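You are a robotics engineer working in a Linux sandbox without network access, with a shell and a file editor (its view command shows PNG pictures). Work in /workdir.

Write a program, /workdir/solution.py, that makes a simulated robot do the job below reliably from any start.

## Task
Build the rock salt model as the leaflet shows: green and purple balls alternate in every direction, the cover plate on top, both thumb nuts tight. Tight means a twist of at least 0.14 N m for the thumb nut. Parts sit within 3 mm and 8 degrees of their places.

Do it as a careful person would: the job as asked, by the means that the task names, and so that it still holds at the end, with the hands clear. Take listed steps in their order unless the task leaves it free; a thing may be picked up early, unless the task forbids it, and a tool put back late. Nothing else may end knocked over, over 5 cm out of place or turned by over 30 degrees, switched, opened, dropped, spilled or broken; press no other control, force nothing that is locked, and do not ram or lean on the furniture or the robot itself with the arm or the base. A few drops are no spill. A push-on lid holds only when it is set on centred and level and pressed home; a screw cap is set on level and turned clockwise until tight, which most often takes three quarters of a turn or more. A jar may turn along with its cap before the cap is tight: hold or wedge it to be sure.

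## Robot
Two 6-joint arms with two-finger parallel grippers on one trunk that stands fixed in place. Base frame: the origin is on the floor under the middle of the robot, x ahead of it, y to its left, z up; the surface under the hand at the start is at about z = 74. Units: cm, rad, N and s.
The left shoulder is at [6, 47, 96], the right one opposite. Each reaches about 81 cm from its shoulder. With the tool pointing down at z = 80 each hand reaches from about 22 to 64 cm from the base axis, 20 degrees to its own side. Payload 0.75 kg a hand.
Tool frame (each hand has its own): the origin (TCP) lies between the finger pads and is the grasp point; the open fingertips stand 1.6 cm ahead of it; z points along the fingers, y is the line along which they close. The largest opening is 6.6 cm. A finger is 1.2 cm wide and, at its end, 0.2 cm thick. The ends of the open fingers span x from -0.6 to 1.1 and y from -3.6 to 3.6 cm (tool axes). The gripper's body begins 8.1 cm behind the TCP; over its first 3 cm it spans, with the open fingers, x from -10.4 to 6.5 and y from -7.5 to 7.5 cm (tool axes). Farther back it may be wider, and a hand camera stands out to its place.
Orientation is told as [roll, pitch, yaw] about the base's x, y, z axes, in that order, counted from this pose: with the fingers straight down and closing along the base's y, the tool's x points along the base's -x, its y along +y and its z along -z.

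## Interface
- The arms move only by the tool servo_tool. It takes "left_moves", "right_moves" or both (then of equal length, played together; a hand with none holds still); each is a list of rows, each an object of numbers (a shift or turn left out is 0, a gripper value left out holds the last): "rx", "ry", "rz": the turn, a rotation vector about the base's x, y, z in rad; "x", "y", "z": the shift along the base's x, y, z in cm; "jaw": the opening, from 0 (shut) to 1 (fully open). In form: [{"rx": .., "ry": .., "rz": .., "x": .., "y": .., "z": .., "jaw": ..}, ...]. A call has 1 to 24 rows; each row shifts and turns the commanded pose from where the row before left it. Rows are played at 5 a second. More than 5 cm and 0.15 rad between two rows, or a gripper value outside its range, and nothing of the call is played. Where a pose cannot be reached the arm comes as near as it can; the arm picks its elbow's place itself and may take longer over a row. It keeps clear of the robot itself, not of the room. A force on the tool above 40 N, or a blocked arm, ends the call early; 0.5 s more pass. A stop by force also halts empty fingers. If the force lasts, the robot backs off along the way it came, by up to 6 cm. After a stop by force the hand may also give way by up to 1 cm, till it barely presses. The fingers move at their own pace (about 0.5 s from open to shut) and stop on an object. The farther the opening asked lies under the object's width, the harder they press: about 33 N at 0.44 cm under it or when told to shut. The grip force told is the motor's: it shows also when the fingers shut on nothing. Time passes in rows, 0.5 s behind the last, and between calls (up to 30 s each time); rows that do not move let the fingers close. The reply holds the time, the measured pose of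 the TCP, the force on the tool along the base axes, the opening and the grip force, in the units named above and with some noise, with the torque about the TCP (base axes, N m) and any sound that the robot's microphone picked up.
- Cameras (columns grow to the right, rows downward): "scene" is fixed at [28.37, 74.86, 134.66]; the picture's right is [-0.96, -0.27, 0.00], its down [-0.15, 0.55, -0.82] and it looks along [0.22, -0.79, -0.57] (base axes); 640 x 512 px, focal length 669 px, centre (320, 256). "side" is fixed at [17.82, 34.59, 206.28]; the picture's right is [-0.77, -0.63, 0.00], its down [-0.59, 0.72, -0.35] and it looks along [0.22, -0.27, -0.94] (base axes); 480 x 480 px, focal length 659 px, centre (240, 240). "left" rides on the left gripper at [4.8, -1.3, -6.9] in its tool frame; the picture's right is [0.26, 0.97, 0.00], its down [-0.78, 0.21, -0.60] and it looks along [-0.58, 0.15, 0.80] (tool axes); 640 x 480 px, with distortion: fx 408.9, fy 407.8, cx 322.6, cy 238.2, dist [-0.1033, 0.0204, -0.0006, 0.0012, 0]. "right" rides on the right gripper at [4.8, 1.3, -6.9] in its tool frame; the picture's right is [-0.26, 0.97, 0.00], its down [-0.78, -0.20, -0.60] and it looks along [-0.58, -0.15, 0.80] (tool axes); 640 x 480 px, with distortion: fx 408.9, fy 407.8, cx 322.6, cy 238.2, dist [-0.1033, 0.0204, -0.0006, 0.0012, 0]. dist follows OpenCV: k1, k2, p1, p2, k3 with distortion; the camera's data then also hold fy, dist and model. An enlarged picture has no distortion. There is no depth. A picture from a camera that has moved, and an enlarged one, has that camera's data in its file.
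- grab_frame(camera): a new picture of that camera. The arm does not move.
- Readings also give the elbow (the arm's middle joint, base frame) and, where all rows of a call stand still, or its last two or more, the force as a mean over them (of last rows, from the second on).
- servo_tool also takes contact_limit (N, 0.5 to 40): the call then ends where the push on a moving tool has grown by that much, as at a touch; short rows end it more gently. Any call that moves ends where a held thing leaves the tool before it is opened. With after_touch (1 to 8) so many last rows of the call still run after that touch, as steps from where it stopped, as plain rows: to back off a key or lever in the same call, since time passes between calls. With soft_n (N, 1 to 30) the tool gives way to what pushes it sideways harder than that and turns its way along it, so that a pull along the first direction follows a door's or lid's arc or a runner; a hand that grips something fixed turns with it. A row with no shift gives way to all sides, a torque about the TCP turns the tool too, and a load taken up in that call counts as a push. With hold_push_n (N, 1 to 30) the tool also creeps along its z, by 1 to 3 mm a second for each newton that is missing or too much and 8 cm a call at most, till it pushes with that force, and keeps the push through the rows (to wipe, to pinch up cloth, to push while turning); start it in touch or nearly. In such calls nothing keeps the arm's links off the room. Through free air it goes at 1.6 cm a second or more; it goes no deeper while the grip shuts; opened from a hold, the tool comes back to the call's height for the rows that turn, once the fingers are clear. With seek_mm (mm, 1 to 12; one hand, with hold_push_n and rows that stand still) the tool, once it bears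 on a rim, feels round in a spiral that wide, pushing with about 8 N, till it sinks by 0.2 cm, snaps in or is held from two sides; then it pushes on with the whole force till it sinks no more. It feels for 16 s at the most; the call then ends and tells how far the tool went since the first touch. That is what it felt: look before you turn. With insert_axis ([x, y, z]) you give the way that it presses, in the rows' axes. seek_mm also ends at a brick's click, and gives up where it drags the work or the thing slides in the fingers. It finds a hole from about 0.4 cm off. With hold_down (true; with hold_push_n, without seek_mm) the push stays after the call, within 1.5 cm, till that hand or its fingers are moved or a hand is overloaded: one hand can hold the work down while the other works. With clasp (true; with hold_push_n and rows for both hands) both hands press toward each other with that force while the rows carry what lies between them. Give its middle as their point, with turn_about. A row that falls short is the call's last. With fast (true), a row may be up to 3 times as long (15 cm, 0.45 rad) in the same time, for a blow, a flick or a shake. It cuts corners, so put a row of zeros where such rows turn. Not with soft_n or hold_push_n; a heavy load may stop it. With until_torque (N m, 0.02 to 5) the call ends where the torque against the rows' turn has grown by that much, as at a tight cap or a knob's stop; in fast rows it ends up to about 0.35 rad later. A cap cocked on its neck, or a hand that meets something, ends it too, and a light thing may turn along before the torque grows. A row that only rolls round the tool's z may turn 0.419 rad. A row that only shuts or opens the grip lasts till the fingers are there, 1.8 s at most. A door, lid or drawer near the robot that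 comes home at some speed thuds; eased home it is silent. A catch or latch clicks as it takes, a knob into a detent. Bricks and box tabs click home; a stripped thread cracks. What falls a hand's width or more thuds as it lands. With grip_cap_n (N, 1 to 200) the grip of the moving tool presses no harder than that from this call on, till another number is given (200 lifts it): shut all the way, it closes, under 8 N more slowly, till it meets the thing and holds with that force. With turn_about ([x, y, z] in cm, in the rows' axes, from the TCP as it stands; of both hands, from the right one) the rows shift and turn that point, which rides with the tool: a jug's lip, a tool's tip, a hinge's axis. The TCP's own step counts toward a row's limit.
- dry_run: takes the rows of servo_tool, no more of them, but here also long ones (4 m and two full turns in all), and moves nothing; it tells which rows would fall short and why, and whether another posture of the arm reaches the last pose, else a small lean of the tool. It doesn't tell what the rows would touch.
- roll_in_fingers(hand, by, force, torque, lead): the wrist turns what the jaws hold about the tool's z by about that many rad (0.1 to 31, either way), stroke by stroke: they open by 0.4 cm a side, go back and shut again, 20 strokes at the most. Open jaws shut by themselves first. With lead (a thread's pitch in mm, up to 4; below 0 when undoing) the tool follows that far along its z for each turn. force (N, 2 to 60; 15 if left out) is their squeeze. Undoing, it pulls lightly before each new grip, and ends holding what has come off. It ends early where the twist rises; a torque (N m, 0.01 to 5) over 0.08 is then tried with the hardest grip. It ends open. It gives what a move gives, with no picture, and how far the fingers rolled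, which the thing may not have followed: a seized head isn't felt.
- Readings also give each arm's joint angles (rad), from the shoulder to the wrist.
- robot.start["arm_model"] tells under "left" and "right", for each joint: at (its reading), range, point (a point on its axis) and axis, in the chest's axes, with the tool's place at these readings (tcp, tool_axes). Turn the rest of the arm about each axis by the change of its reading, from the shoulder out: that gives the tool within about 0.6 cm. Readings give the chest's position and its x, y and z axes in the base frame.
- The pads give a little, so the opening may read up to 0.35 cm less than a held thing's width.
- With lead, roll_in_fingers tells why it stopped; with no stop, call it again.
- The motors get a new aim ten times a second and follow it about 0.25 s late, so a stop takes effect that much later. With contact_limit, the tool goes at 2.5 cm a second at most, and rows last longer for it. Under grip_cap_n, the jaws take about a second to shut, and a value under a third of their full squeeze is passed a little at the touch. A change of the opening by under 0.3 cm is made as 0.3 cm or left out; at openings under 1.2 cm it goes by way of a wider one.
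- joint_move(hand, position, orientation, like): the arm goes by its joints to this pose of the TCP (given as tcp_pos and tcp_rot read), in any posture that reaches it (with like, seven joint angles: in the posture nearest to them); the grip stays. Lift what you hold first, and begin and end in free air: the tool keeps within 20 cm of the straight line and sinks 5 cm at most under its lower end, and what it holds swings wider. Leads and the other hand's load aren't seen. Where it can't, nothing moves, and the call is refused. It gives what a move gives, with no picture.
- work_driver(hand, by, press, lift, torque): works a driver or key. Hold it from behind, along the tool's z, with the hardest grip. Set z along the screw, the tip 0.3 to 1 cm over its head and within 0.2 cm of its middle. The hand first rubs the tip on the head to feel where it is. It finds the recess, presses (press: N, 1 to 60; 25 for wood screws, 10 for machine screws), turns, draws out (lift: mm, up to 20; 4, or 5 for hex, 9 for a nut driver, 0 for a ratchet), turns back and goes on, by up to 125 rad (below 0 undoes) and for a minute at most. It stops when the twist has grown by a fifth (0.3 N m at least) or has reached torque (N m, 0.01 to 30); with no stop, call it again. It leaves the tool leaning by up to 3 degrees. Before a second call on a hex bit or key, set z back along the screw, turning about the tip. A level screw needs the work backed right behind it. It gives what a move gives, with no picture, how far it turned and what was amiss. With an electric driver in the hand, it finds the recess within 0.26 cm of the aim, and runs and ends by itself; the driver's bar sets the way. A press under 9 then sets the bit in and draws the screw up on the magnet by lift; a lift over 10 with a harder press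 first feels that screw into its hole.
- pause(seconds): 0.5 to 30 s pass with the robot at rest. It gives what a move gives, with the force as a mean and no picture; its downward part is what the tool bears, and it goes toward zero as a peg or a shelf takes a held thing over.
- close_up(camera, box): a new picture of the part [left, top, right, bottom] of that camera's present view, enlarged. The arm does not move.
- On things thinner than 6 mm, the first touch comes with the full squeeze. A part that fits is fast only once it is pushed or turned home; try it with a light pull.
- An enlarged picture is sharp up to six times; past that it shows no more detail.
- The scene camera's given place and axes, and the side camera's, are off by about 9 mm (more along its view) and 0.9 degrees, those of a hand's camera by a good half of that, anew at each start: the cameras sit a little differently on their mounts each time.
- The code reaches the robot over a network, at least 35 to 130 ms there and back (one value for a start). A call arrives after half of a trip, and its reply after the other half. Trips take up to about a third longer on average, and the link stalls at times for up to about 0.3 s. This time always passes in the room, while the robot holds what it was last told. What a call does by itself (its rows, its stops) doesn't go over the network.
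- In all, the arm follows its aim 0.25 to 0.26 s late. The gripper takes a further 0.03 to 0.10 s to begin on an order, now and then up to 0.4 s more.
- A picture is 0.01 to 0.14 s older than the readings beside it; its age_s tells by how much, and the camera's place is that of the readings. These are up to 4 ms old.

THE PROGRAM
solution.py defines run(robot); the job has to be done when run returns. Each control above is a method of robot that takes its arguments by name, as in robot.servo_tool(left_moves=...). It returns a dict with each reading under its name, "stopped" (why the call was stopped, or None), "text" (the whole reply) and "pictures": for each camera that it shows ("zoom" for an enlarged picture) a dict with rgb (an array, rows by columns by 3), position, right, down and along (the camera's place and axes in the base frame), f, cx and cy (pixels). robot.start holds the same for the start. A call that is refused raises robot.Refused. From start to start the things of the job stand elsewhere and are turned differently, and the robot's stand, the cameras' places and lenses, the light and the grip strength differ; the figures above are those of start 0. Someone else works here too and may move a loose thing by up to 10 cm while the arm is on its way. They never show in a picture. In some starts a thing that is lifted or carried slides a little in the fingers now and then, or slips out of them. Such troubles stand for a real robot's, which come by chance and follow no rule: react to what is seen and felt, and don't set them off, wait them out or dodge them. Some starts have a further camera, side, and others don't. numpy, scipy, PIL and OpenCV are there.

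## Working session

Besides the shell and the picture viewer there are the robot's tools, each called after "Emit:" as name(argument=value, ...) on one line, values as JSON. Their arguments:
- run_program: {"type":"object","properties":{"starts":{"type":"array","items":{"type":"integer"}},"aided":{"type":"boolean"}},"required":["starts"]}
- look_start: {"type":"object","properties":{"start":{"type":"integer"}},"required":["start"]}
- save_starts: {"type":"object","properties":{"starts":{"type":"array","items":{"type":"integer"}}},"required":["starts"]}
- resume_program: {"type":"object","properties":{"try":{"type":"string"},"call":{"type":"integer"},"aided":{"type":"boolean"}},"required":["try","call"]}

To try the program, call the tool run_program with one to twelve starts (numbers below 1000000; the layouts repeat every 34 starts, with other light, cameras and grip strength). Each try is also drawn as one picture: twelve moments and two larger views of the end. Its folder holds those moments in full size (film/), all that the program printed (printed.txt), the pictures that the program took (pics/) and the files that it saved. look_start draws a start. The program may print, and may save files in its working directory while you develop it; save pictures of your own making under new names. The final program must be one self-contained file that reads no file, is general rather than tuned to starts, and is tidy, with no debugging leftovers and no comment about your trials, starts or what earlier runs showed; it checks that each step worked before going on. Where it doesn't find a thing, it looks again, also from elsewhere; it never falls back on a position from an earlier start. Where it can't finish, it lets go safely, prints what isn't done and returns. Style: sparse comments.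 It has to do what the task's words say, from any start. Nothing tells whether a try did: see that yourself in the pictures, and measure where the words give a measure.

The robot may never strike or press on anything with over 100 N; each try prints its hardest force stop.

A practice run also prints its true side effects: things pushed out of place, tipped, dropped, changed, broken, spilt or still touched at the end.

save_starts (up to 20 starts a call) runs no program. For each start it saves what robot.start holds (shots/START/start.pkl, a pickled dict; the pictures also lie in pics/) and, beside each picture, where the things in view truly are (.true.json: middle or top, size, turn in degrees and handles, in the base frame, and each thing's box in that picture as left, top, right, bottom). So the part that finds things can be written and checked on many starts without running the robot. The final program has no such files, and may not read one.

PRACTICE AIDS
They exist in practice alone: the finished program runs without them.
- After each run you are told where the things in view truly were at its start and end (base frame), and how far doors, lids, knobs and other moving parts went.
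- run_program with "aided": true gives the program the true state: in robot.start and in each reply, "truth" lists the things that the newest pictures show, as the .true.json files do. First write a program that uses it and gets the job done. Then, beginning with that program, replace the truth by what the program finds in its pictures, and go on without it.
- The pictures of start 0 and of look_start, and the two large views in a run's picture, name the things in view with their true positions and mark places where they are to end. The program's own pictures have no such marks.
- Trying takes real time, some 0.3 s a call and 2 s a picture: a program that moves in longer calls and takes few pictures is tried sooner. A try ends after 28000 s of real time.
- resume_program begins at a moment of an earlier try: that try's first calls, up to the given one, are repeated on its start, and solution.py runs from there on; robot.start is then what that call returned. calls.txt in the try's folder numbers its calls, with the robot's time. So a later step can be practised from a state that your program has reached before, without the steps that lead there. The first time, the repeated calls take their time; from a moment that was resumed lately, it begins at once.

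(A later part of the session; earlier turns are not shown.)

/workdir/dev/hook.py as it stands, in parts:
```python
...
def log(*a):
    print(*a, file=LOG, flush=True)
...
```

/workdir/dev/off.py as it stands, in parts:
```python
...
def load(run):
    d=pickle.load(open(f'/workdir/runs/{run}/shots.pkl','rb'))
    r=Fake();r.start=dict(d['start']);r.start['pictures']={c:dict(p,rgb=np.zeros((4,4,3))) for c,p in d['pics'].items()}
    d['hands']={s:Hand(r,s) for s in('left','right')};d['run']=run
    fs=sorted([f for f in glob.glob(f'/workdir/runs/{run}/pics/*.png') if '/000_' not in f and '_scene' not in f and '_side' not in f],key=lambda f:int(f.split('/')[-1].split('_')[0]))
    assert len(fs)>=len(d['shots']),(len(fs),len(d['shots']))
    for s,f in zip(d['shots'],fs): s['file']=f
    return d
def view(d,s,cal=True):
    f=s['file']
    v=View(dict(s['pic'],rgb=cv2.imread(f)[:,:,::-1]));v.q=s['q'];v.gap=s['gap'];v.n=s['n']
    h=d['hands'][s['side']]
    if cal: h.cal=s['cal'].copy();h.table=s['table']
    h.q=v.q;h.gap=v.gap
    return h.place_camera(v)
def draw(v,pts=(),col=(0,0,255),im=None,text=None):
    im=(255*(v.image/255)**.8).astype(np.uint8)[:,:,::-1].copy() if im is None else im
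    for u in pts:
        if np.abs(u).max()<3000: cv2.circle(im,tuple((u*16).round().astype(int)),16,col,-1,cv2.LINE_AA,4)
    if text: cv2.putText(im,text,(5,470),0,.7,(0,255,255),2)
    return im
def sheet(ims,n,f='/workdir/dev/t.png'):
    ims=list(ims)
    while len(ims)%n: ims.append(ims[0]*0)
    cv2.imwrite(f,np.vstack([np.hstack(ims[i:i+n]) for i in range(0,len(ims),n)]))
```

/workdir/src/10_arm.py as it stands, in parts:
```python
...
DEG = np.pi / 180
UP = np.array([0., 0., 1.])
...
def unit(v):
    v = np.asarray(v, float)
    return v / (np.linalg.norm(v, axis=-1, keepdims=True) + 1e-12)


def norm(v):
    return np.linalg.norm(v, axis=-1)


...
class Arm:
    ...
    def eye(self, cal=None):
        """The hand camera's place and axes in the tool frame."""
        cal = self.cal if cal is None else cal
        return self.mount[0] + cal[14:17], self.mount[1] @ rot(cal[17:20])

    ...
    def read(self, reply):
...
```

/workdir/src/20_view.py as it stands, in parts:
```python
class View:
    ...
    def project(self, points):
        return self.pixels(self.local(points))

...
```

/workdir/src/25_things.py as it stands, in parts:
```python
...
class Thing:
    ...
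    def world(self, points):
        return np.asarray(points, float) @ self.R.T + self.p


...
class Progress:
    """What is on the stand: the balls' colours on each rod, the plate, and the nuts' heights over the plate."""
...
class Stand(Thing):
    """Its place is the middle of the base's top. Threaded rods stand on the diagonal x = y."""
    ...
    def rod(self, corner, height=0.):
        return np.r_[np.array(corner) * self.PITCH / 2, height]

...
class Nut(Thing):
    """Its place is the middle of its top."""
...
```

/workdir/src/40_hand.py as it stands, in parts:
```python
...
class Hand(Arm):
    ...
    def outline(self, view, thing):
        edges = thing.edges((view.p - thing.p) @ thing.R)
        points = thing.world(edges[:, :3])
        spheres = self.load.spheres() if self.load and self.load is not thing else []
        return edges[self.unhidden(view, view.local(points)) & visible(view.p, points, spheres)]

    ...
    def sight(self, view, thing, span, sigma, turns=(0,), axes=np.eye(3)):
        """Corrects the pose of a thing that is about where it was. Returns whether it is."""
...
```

Emit:
run_program(starts=[0,3,10,16,7,21])

```text
start 0: the program ran to its end; ended at 66 s after 36 calls; force stops 0; side effects: none; picture: runs/024_start0/film.png
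truly, at the start (base frame, cm): sodium ball middle [49.5, -15.9, 76.3], turned -92.0 degrees; sodium ball middle [43.2, -21.7, 76.3], turned -92.0 degrees; chloride ball middle [49.4, -21.9, 77.2], turned -92.0 degrees; chloride ball middle [49.7, -9.9, 77.2], turned -92.0 degrees; sodium ball middle [43.5, -9.7, 76.3], turned -92.0 degrees; sodium ball middle [49.5, 18.6, 76.3], turned -108.0 degrees; chloride ball middle [43.3, -15.7, 77.2], turned -92.0 degrees; chloride ball middle [51.4, 24.3, 77.2], turned -108.0 degrees; sodium ball middle [43.6, 20.5, 76.3], turned -108.0 degrees; sodium ball middle [45.5, 26.3, 76.3], turned -108.0 degrees; chloride ball middle [53.2, 30.1, 77.2], turned -108.0 degrees; chloride ball middle [47.3, 32.0, 77.2], turned -108.0 degrees; cover plate middle [65.2, -24.9, 76.0], turned -72.0 degrees; thumb nut middle [63.3, -18.9, 75.5], turned 108.0 degrees; thumb nut middle [67.2, -31.0, 75.5], turned 108.0 degrees; peg board middle [46.4, -15.8, 75.1], turned -92.0 degrees
truly, at the end (base frame, cm): sodium ball middle [49.5, -15.9, 76.3], turned -92.0 degrees; sodium ball middle [43.2, -21.7, 76.3], turned -92.0 degrees; chloride ball middle [49.4, -21.9, 77.2], turned -92.0 degrees; chloride ball middle [49.7, -9.9, 77.2], turned -92.0 degrees; sodium ball middle [43.5, -9.7, 76.3], turned -92.0 degrees; sodium ball middle [49.5, 18.6, 76.3], turned -108.0 degrees; chloride ball middle [43.3, -15.7, 77.2], turned -92.0 degrees; chloride ball middle [51.4, 24.3, 77.2], turned -108.0 degrees; sodium ball middle [43.6, 20.5, 76.3], turned -108.0 degrees; sodium ball middle [45.5, 26.3, 76.3], turned -108.0 degrees; chloride ball middle [53.2, 30.1, 77.2], turned -108.0 degrees; chloride ball middle [47.3, 32.0, 77.2], turned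 -108.0 degrees; cover plate middle [65.2, -24.9, 76.0], turned -72.0 degrees; thumb nut middle [63.3, -18.9, 75.5], turned 108.0 degrees; thumb nut middle [67.2, -31.0, 75.5], turned 108.0 degrees; peg board middle [46.4, -15.8, 75.1], turned -92.0 degrees

start 3: the program ran to its end; ended at 71 s after 36 calls; force stops 0; side effects: none; picture: runs/024_start3/film.png
truly, at the start (base frame, cm): sodium ball middle [52.6, -19.6, 76.3], turned -64.0 degrees; sodium ball middle [49.6, -27.7, 76.3], turned -64.0 degrees; chloride ball middle [55.2, -25.0, 77.2], turned -64.0 degrees; chloride ball middle [50.0, -14.2, 77.2], turned -64.0 degrees; sodium ball middle [44.4, -16.9, 76.3], turned -64.0 degrees; sodium ball middle [52.7, 16.6, 76.3], turned -67.0 degrees; chloride ball middle [47.0, -22.3, 77.2], turned -64.0 degrees; chloride ball middle [50.4, 22.1, 77.2], turned -67.0 degrees; sodium ball middle [47.0, 14.2, 76.3], turned -67.0 degrees; sodium ball middle [44.7, 19.7, 76.3], turned -67.0 degrees; chloride ball middle [48.1, 27.6, 77.2], turned -67.0 degrees; chloride ball middle [42.3, 25.2, 77.2], turned -67.0 degrees; cover plate middle [65.2, -17.9, 76.0], turned -97.0 degrees; thumb nut middle [65.9, -11.6, 75.5], turned 83.0 degrees; thumb nut middle [64.4, -24.3, 75.5], turned 83.0 degrees; wash bottle middle [47.5, -40.0, 78.2], turned -99.0 degrees
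truly, at the end (base frame, cm): sodium ball middle [52.6, -19.6, 76.3], turned -64.0 degrees; sodium ball middle [49.6, -27.7, 76.3], turned -64.0 degrees; chloride ball middle [55.2, -25.0, 77.2], turned -64.0 degrees; chloride ball middle [50.0, -14.2, 77.2], turned -64.0 degrees; sodium ball middle [44.4, -16.9, 76.3], turned -64.0 degrees; sodium ball middle [52.7, 16.6, 76.3], turned -67.0 degrees; chloride ball middle [47.0, -22.3, 77.2], turned -64.0 degrees; chloride ball middle [50.4, 22.1, 77.2], turned -67.0 degrees; sodium ball middle [47.0, 14.2, 76.3], turned -67.0 degrees; sodium ball middle [44.7, 19.7, 76.3], turned -67.0 degrees; chloride ball middle [48.1, 27.6, 77.2], turned -67.0 degrees; chloride ball middle [42.3, 25.2, 77.2], turned -67.0 degrees; cover plate middle [65.2, -17.9, 76.0], turned -97.0 degrees; thumb nut middle [65.9, -11.6, 75.5], turned 83.0 degrees; thumb nut middle [64.4, -24.3, 75.5], turned 83.0 degrees; wash bottle middle [47.5, -40.0, 78.2], turned -99.0 degrees

start 10: the program ran to its end; ended at 70 s after 36 calls; force stops 0; side effects: none; picture: runs/024_start10/film.png
truly, at the start (base frame, cm): sodium ball middle [48.5, -21.4, 76.3], turned -92.0 degrees; sodium ball middle [42.1, -27.2, 76.3], turned -92.0 degrees; chloride ball middle [48.3, -27.4, 77.2], turned -92.0 degrees; chloride ball middle [48.7, -15.4, 77.2], turned -92.0 degrees; sodium ball middle [42.5, -15.2, 76.3], turned -92.0 degrees; sodium ball middle [50.6, 13.3, 76.3], turned -78.0 degrees; chloride ball middle [42.3, -21.2, 77.2], turned -92.0 degrees; chloride ball middle [49.4, 19.2, 77.2], turned -78.0 degrees; sodium ball middle [44.5, 12.1, 76.3], turned -78.0 degrees; sodium ball middle [43.3, 18.0, 76.3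], turned -78.0 degrees; chloride ball middle [48.1, 25.1, 77.2], turned -78.0 degrees; chloride ball middle [42.1, 23.8, 77.2], turned -78.0 degrees; cover plate middle [64.1, -10.5, 76.0], turned -90.0 degrees; thumb nut middle [64.1, -4.1, 75.5], turned 90.0 degrees; thumb nut middle [64.0, -16.9, 75.5], turned 90.0 degrees; peg board middle [45.4, -21.3, 75.1], turned -92.0 degrees
truly, at the end (base frame, cm): sodium ball middle [48.5, -21.4, 76.3], turned -92.0 degrees; sodium ball middle [42.1, -27.2, 76.3], turned -92.0 degrees; chloride ball middle [48.3, -27.4, 77.2], turned -92.0 degrees; chloride ball middle [48.7, -15.4, 77.2], turned -92.0 degrees; sodium ball middle [42.5, -15.2, 76.3], turned -92.0 degrees; sodium ball middle [50.6, 13.3, 76.3], turned -78.0 degrees; chloride ball middle [42.3, -21.2, 77.2], turned -92.0 degrees; chloride ball middle [49.4, 19.2, 77.2], turned -78.0 degrees; sodium ball middle [44.5, 12.1, 76.3], turned -78.0 degrees; sodium ball middle [43.3, 18.0, 76.3], turned -78.0 degrees; chloride ball middle [48.1, 25.1, 77.2], turned -78.0 degrees; chloride ball middle [42.1, 23.8, 77.2], turned -78.0 degrees; cover plate middle [64.1, -10.5, 76.0], turned -90.0 degrees; thumb nut middle [64.1, -4.1, 75.5], turned 90.0 degrees; thumb nut middle [64.0, -16.9, 75.5], turned 90.0 degrees; peg board middle [45.4, -21.3, 75.1], turned -92.0 degrees

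start 16: the program ran to its end; ended at 68 s after 36 calls; force stops 0; side effects: none; picture: runs/024_start16/film.png
truly, at the start (base frame, cm): sodium ball middle [49.1, -17.0, 76.3], turned -66.0 degrees; sodium ball middle [45.9, -25.0, 76.3], turned -66.0 degrees; chloride ball middle [51.6, -22.5, 77.2], turned -66.0 degrees; chloride ball middle [46.6, -11.5, 77.2], turned -66.0 degrees; sodium ball middle [41.0, -14.1, 76.3], turned -66.0 degrees; sodium ball middle [52.4, 15.0, 76.3], turned -95.0 degrees; chloride ball middle [43.4, -19.6, 77.2], turned -66.0 degrees; chloride ball middle [52.9, 21.0, 77.2], turned -95.0 degrees; sodium ball middle [46.2, 15.5, 76.3], turned -95.0 degrees; sodium ball middle [46.7, 21.5, 76.3], turned -95.0 degrees; chloride ball middle [53.4, 26.9, 77.2], turned -95.0 degrees; chloride ball middle [47.2, 27.5, 77.2], turned -95.0 degrees; cover plate middle [60.8, -15.2, 76.0], turned -88.0 degrees; thumb nut middle [60.6, -8.8, 75.5], turned 92.0 degrees; thumb nut middle [61.1, -21.6, 75.5], turned 92.0 degrees; peg board middle [46.3, -18.3, 75.1], turned -66.0 degrees
truly, at the end (base frame, cm): sodium ball middle [49.1, -17.0, 76.3], turned -66.0 degrees; sodium ball middle [45.9, -25.0, 76.3], turned -66.0 degrees; chloride ball middle [51.6, -22.5, 77.2], turned -66.0 degrees; chloride ball middle [46.6, -11.5, 77.2], turned -66.0 degrees; sodium ball middle [41.0, -14.1, 76.3], turned -66.0 degrees; sodium ball middle [52.4, 15.0, 76.3], turned -95.0 degrees; chloride ball middle [43.4, -19.6, 77.2], turned -66.0 degrees; chloride ball middle [52.9, 21.0, 77.2], turned -95.0 degrees; sodium ball middle [46.2, 15.5, 76.3], turned -95.0 degrees; sodium ball middle [46.7, 21.5, 76.3],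 turned -95.0 degrees; chloride ball middle [53.4, 26.9, 77.2], turned -95.0 degrees; chloride ball middle [47.2, 27.5, 77.2], turned -95.0 degrees; cover plate middle [60.8, -15.2, 76.0], turned -88.0 degrees; thumb nut middle [60.6, -8.8, 75.5], turned 92.0 degrees; thumb nut middle [61.1, -21.6, 75.5], turned 92.0 degrees; peg board middle [46.3, -18.3, 75.1], turned -66.0 degrees

start 7: the program ran to its end; ended at 68 s after 36 calls; force stops 0; side effects: none; picture: runs/024_start7/film.png
truly, at the start (base frame, cm): sodium ball middle [50.5, -18.2, 76.3], turned -76.0 degrees; sodium ball middle [45.9, -25.5, 76.3], turned -76.0 degrees; chloride ball middle [51.9, -24.0, 77.2], turned -76.0 degrees; chloride ball middle [49.0, -12.4, 77.2], turned -76.0 degrees; sodium ball middle [43.0, -13.9, 76.3], turned -76.0 degrees; sodium ball middle [55.6, 18.2, 76.3], turned -55.0 degrees; chloride ball middle [44.5, -19.7, 77.2], turned -76.0 degrees; chloride ball middle [52.2, 23.1, 77.2], turned -55.0 degrees; sodium ball middle [50.6, 14.7, 76.3], turned -55.0 degrees; sodium ball middle [47.1, 19.5, 76.3], turned -55.0 degrees; chloride ball middle [48.7, 28.0, 77.2], turned -55.0 degrees; chloride ball middle [43.6, 24.4, 77.2], turned -55.0 degrees; cover plate middle [65.7, -14.2, 76.0], turned -84.0 degrees; thumb nut middle [65.0, -7.8, 75.5], turned 96.0 degrees; thumb nut middle [66.4, -20.6, 75.5], turned 96.0 degrees; peg board middle [49.6, 21.3, 75.1], turned -55.0 degrees
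truly, at the end (base frame, cm): sodium ball middle [50.5, -18.2, 76.3], turned -76.0 degrees; sodium ball middle [45.9, -25.5, 76.3], turned -76.0 degrees; chloride ball middle [51.9, -24.0, 77.2], turned -76.0 degrees; chloride ball middle [49.0, -12.4, 77.2], turned -76.0 degrees; sodium ball middle [43.0, -13.9, 76.3], turned -76.0 degrees; sodium ball middle [55.6, 18.2, 76.3], turned -55.0 degrees; chloride ball middle [44.5, -19.7, 77.2], turned -76.0 degrees; chloride ball middle [52.2, 23.1, 77.2], turned -55.0 degrees; sodium ball middle [50.6, 14.7, 76.3], turned -55.0 degrees; sodium ball middle [47.1, 19.5, 76.3], turned -55.0 degrees; chloride ball middle [48.7, 28.0, 77.2], turned -55.0 degrees; chloride ball middle [43.6, 24.4, 77.2], turned -55.0 degrees; cover plate middle [65.7, -14.2, 76.0], turned -84.0 degrees; thumb nut middle [65.0, -7.8, 75.5], turned 96.0 degrees; thumb nut middle [66.4, -20.6, 75.5], turned 96.0 degrees; peg board middle [49.6, 21.3, 75.1], turned -55.0 degrees

start 21: the program ran to its end; ended at 69 s after 36 calls; force stops 0; side effects: none; picture: runs/024_start21/film.png
truly, at the start (base frame, cm): sodium ball middle [51.3, -22.8, 76.3], turned -71.0 degrees; sodium ball middle [47.3, -30.5, 76.3], turned -71.0 degrees; chloride ball middle [53.2, -28.5, 77.2], turned -71.0 degrees; chloride ball middle [49.3, -17.1, 77.2], turned -71.0 degrees; sodium ball middle [43.5, -19.1, 76.3], turned -71.0 degrees; sodium ball middle [43.3, 16.1, 76.3], turned -102.0 degrees; chloride ball middle [45.4, -24.8, 77.2], turned -71.0 degrees; chloride ball middle [44.5, 22.0, 77.2], turned -102.0 degrees; sodium ball middle [37.2, 17.4, 76.3], turned -102.0 degrees; sodium ball middle [38.4, 23.3, 76.3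], turned -102.0 degrees; chloride ball middle [45.7, 27.9, 77.2], turned -102.0 degrees; chloride ball middle [39.6, 29.1, 77.2], turned -102.0 degrees; cover plate middle [64.2, -15.1, 76.0], turned -99.0 degrees; thumb nut middle [65.1, -8.8, 75.5], turned 81.0 degrees; thumb nut middle [63.2, -21.5, 75.5], turned 81.0 degrees; peg board middle [48.3, -23.8, 75.1], turned -71.0 degrees
truly, at the end (base frame, cm): sodium ball middle [51.3, -22.8, 76.3], turned -71.0 degrees; sodium ball middle [47.3, -30.5, 76.3], turned -71.0 degrees; chloride ball middle [53.2, -28.5, 77.2], turned -71.0 degrees; chloride ball middle [49.3, -17.1, 77.2], turned -71.0 degrees; sodium ball middle [43.5, -19.1, 76.3], turned -71.0 degrees; sodium ball middle [43.3, 16.1, 76.3], turned -102.0 degrees; chloride ball middle [45.4, -24.8, 77.2], turned -71.0 degrees; chloride ball middle [44.5, 22.0, 77.2], turned -102.0 degrees; sodium ball middle [37.2, 17.4, 76.3], turned -102.0 degrees; sodium ball middle [38.4, 23.3, 76.3], turned -102.0 degrees; chloride ball middle [45.7, 27.9, 77.2], turned -102.0 degrees; chloride ball middle [39.6, 29.1, 77.2], turned -102.0 degrees; cover plate middle [64.2, -15.1, 76.0], turned -99.0 degrees; thumb nut middle [65.1, -8.8, 75.5], turned 81.0 degrees; thumb nut middle [63.2, -21.5, 75.5], turned 81.0 degrees; peg board middle [48.3, -23.8, 75.1], turned -71.0 degrees
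```

```bash
cd /workdir; for s in 0 3 10 16 7 21; do echo == $s; cat runs/024_start$s/log.txt | awk '/grip/{printf "%s\n",$0} / 7 /{printf "%s",$0} /swing 4/{print " |", $0}' | tr -s ' '; done
```

```text
== 0
left grip 25.9
 board 7 [ 3.5 10.8 7.5 5.3 0.7 3.6] stand 7 [ 2.6 14.9 5.5 4.5 -1.5 0.4] swing 7 [ 3.8 13. 5. 4.1 -0.2 4.7] | swing 4 [ 1.7 20.2 17.8 6. 7.5 4.1]
right grip 26.1
 board 7 [ 4.8 11.3 8.7 6.5 3.7 0.6] stand 7 [ 5.9 13.6 5.3 3.4 0.7 2.1] swing 7 [ 5.3 14.5 8.3 4.6 5.6 5. ] | swing 4 [ 3.3 16.5 11.4 2.3 4.8 9.5]
== 3
left grip 24.4
 board 7 [ 2.9 10.9 6.3 6.2 0.1 2.2] stand 7 [ 3.8 13.9 3.3 3.7 -1.2 1. ] swing 7 [ 3.7 13.3 4.3 4. -0.3 6. ] | swing 4 [ 2.1 15.1 11.7 6.9 6.6 0.2]
right grip 25.8
 board 7 [ 5.1 11.5 7.6 0.9 2.5 5.8] stand 7 [ 4.1 16.3 11. 4.9 6.2 1.3] swing 7 [ 5.8 17.1 12.7 4.1 5.4 5.9] | swing 4 [ 1.7 17.2 10.7 2.1 0.9 6. ]
== 10
left grip 14.9
 board 7 [ 5.6 10.9 7.4 4.6 3.4 3.2] stand 7 [ 5.9 16.9 8.2 4.6 3.5 2.2] swing 7 [ 5.2 16.3 11.4 5.5 5.5 1.6] | swing 4 [ 4.1 14.1 3.9 1. 0. 8.1]
right grip 14.9
 board 7 [ 4.5 11.5 9.2 6.6 4.9 3.3] stand 7 [ 5. 17.1 10. 3.6 1.7 1.7] swing 7 [ 4.6 13.4 5.3 3.9 -0. 3.6] | swing 4 [ 1.8 15.1 8.7 3.5 1.3 5.9]
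== 16
left grip 25.7
 board 7 [ 6.6 12.2 10.4 5.8 2.2 2.5] stand 7 [ 5.9 15.9 9.6 5.4 2.4 3.8] swing 7 [ 5.6 14.6 11.3 7.5 4.3 -0.3] | swing 4 [ 1.8 13.3 6.4 3.3 -2.2 3.5]
right grip 25.6
 board 7 [ 7.6 10.6 7.3 1.4 0.5 7.8] stand 7 [ 6.2 15.2 12.5 3.7 6. 4.2] swing 7 [ 6.1 12.9 6.7 3.6 1.1 4.6] | swing 4 [ 2.8 20.8 16.1 2.7 8. 10. ]
== 7
left grip 25.5
 board 7 [ 3.4 11.2 8.5 5.2 0.2 2.5] stand 7 [ 3.7 16.9 12.2 3. 5.4 4.3] swing 7 [ 3.6 12.9 5.4 4.1 -2. 3.7] | swing 4 [ 1.2 12.6 6.1 1.7 1.8 6.3]
right grip 26.0
 board 7 [ 5. 11.9 10.4 3.3 4. 1.3] stand 7 [ 3.8 16.3 9.4 2.6 4.9 1.5] swing 7 [ 3.3 14.6 7.5 5.5 1.8 -0.2] | swing 4 [-0.2 15. 9.9 7.5 2.6 0.1]
== 21
left grip 22.3
 board 7 [ 4.2 11.3 7.4 4.8 0.5 3.4] stand 7 [ 6.4 17. 10.8 1. 4.8 6.9] swing 7 [ 5.9 12.4 3.9 1.9 0.9 6. ] | swing 4 [ 0.9 8.9 -2.5 0.3 -4.2 9.5]
right grip 21.9
 board 7 [ 6.2 12.4 8.1 0.5 0.8 10.1] stand 7 [ 4.9 17.6 12.2 3.4 3. 0.5] swing 7 [ 6. 14.9 7.6 1.7 0.4 4.8] | swing 4 [ 3.9 14.3 7.4 1.3 2. 8.2]
```

```bash
cd /workdir; cat > dev/p6.py <<'E'
exec(open('dev/off.py').read())
import re
def tr(s,name):
    t=s['truth']; t=t['things'] if isinstance(t,dict) else t
    return [x for x in t if name in x['name']]
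def full():
    p=Progress()
    for c in Stand.COLLARED: p.stacks[c]=['purple','green','purple']
    for c in Stand.THREADED: p.stacks[c]=['green','purple','green']
    p.covered=True
    return p
if __name__=='__main__':
  ims=[]
  for run,ns,st in [('023_start16',(428,429,432,439),[50.79,2.44,75.78,.02]),('023_start3',(742,749,803,904),[52.97,.05,75.69,.01])]:
    d=load(run)
    for s in d['shots']:
        if s['n'] in ns:
            v=view(d,s);h=d['hands'][s['side']];p=full()
            if 'start3' in run: p.nuts={(1,1):1.42,(-1,-1):1.8}
            S=Stand(st[:3],st[3],p)
            q=h.sight(v,S,.6,[.2,.05,.02,1e-4]);e=h.outline(v,S)
            print(s['n'],q,h.share,len(e),[(x['centre'],x['yaw']) for x in tr(s,'plate')])
            ims.append(draw(v,v.project(S.world(e[:,:3])),text=str(s['n'])))
  sheet([cv2.resize(i,None,fx=.6,fy=.6,interpolation=cv2.INTER_AREA) for i in ims],4)
E
python3 dev/p6.py
```

```text
428 True 0.9565217391304348 46 [([51.6, 1.0, 86.3], 0.0)]
429 False 0.0 3 [([51.6, 1.0, 86.3], 0.0)]
432 False 0.0 10 [([51.6, 1.0, 86.3], 0.0)]
439 False 0.0 3 [([51.6, 1.0, 86.3], 0.0)]
742 True 0.9767441860465116 43 [([51.7, 1.3, 86.3], 2.0)]
749 True 0.8035714285714286 56 [([51.7, 1.3, 86.3], 2.0)]
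803 True 0.7818181818181819 55 [([51.7, 1.3, 86.3], 2.0)]
904 True 0.7450980392156863 51 [([51.7, 1.3, 86.3], 2.0)]
```

View /workdir/dev/t.png

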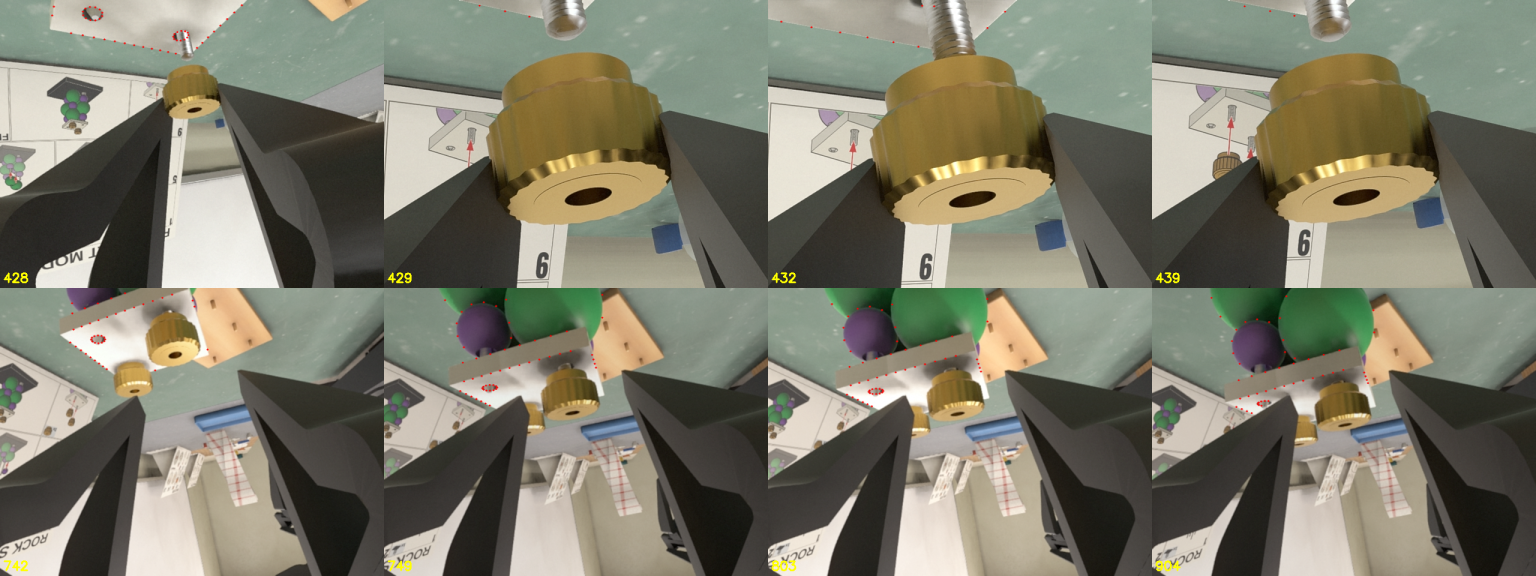

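```bash
cd /workdir; cat > dev/p7.py <<'E'
exec(open('dev/p6.py').read().split("if __name__")[0])
ims=[]
for run,side,lo,hi,st,c in [('023_start0','left',427,470,[0,0,0,0],(1,1)),('023_start3','left',459,520,None,(1,1)),('023_start3','right',741,830,[52.97,.05,75.69,.01],(-1,-1))]:
    d=load(run);S=None
    for s in d['shots']:
        if lo<s['n']<hi and s['side']==side:
            v=view(d,s);h=d['hands'][side]
            if S is None:
                p=full()
                p.nuts={(1,1):1.9} if c==(1,1) else {(1,1):1.42,(-1,-1):1.9}
                if side=='left':
                    l=[x for x in open(f'runs/{run}/log.txt') if 'l sight_stand True' in x][-1]
                    st=[float(x) for x in l.split('[')[-1].strip(']\n ').split()]
                S=Stand(st[:3],st[3],p)
            h.sight(v,S,.6,[.2,.05,.02,1e-4],np.arange(-4,5,2)*DEG);q1=h.share
            at=S.world(S.rod(c,S.PLATE_TOP+p.nuts[c]));N=Nut(at)
            h.sight(v,N,.4,[.3,.2,1e-4,1e-4],axes=np.eye(3)[:,[2,0,1]])
            p.nuts[c]=N.p[2]-S.p[2]-S.PLATE_TOP
            w=unit((at-v.p)*[1,1,0]);dd=N.p-at
            t=min(tr(s,'nut'),key=lambda t:norm(t['centre']-at))
            print(run[-2:],s['n'],'q %.2f %.2f'%(q1,h.share),'dist %.1f depth %.3f side %.3f h %.3f'%(norm(at-v.p),dd@w,np.cross(w,dd)[2],p.nuts[c]),t['centre'][2],'z %.2f'%S.p[2])
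            if s['n'] in (428,749,803,520,460):
                e=h.outline(v,N);u=v.project(N.p-UP*.6).astype(int)
                im=draw(v)[u[1]-80:u[1]+80,u[0]-80:u[0]+80];im=cv2.resize(im,None,fx=2.4,fy=2.4,interpolation=cv2.INTER_CUBIC)
                ims.append(draw(v,(v.project(N.world(e[:,:3]))-u+80+.5)*2.4-.5,im=im))
sheet(ims,4)
E
python3 dev/p7.py
```

```text
t0 428 q 0.92 0.88 dist 8.4 depth -0.184 side 0.005 h 1.965 87.9 z 75.76
t0 433 q 0.90 0.90 dist 8.3 depth -0.211 side 0.001 h 1.955 87.9 z 75.75
t0 438 q 0.88 0.89 dist 8.4 depth -0.235 side 0.004 h 1.947 87.9 z 75.78
t0 443 q 0.98 0.91 dist 8.4 depth -0.246 side 0.009 h 1.931 87.8 z 75.79
t0 448 q 0.95 0.92 dist 8.3 depth -0.243 side 0.014 h 1.907 87.8 z 75.77
t0 453 q 0.93 0.91 dist 8.2 depth -0.227 side 0.013 h 1.883 87.8 z 75.77
t0 458 q 0.93 0.87 dist 8.3 depth -0.225 side 0.011 h 1.863 87.8 z 75.78
t0 463 q 0.93 0.88 dist 8.2 depth -0.223 side 0.012 h 1.843 87.8 z 75.80
t0 468 q 0.98 0.89 dist 8.2 depth -0.227 side 0.008 h 1.828 87.7 z 75.78
t3 460 q 0.92 0.87 dist 9.3 depth -0.203 side 0.030 h 1.964 87.9 z 75.80
t3 465 q 0.94 0.90 dist 9.3 depth -0.235 side 0.042 h 1.959 87.9 z 75.82
t3 470 q 0.94 0.83 dist 9.3 depth -0.252 side 0.047 h 1.946 87.9 z 75.81
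t3 475 q 0.92 0.92 dist 9.1 depth -0.227 side 0.048 h 1.918 87.8 z 75.80
t3 480 q 0.92 0.88 dist 9.3 depth -0.242 side 0.049 h 1.902 87.8 z 75.81
t3 485 q 0.92 0.92 dist 9.3 depth -0.249 side 0.054 h 1.887 87.8 z 75.79
t3 490 q 0.90 0.84 dist 9.2 depth -0.292 side 0.027 h 1.884 87.8 z 75.82
t3 495 q 0.92 0.89 dist 9.2 depth -0.229 side 0.036 h 1.841 87.8 z 75.82
t3 500 q 0.95 0.81 dist 9.3 depth -0.273 side 0.029 h 1.837 87.7 z 75.80
t3 505 q 0.90 0.91 dist 9.2 depth -0.241 side 0.037 h 1.802 87.7 z 75.83
t3 510 q 0.94 0.91 dist 9.3 depth -0.214 side 0.032 h 1.771 87.7 z 75.81
t3 515 q 0.94 0.91 dist 9.2 depth -0.236 side 0.048 h 1.758 87.7 z 75.83
t3 742 q 0.95 0.97 dist 10.2 depth -0.232 side -0.082 h 1.999 87.9 z 75.75
t3 747 q 0.79 0.89 dist 9.4 depth -0.273 side -0.064 h 1.968 87.9 z 75.69
t3 749 q 0.81 0.91 dist 9.2 depth -0.292 side -0.064 h 1.972 87.9 z 75.70
t3 751 q 0.97 0.97 dist 10.1 depth -0.189 side -0.092 h 1.984 87.9 z 75.74
t3 755 q 0.79 0.89 dist 9.5 depth -0.293 side -0.063 h 1.971 87.9 z 75.69
t3 757 q 0.79 0.93 dist 9.4 depth -0.331 side -0.059 h 1.988 87.9 z 75.70
t3 759 q 0.97 0.94 dist 9.9 depth -0.195 side -0.094 h 1.981 87.9 z 75.75
t3 763 q 0.75 0.93 dist 9.4 depth -0.278 side -0.070 h 1.965 87.9 z 75.69
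t3 768 q 0.79 0.92 dist 9.4 depth -0.295 side -0.058 h 1.966 87.9 z 75.70
t3 773 q 0.79 0.95 dist 9.5 depth -0.289 side -0.056 h 1.947 87.9 z 75.68
t3 778 q 0.79 0.95 dist 9.2 depth -0.266 side -0.064 h 1.916 87.8 z 75.71
t3 783 q 0.79 0.96 dist 9.3 depth -0.260 side -0.062 h 1.892 87.8 z 75.68
t3 788 q 0.75 0.95 dist 9.4 depth -0.281 side -0.058 h 1.879 87.8 z 75.69
t3 793 q 0.79 0.92 dist 9.2 depth -0.270 side -0.061 h 1.861 87.8 z 75.72
t3 795 q 0.96 0.94 dist 10.2 depth -0.196 side -0.113 h 1.852 87.8 z 75.78
t3 801 q 0.82 0.93 dist 9.4 depth -0.277 side -0.064 h 1.845 87.8 z 75.69
t3 803 q 0.80 0.92 dist 9.4 depth -0.312 side -0.043 h 1.870 87.8 z 75.68
t3 805 q 0.97 0.97 dist 10.2 depth -0.222 side -0.081 h 1.882 87.8 z 75.74
t3 809 q 0.77 0.94 dist 9.5 depth -0.307 side -0.060 h 1.862 87.8 z 75.69
t3 811 q 0.95 0.96 dist 10.2 depth -0.209 side -0.080 h 1.875 87.8 z 75.74
t3 815 q 0.79 0.95 dist 9.4 depth -0.283 side -0.060 h 1.852 87.8 z 75.70
t3 820 q 0.73 0.93 dist 9.3 depth -0.299 side -0.053 h 1.846 87.8 z 75.73
t3 822 q 0.95 0.93 dist 10.0 depth -0.204 side -0.096 h 1.845 87.8 z 75.75
t3 826 q 0.78 0.95 dist 9.5 depth -0.306 side -0.045 h 1.846 87.8 z 75.70
t3 828 q 0.95 0.93 dist 10.1 depth -0.216 side -0.077 h 1.858 87.8 z 75.73
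```

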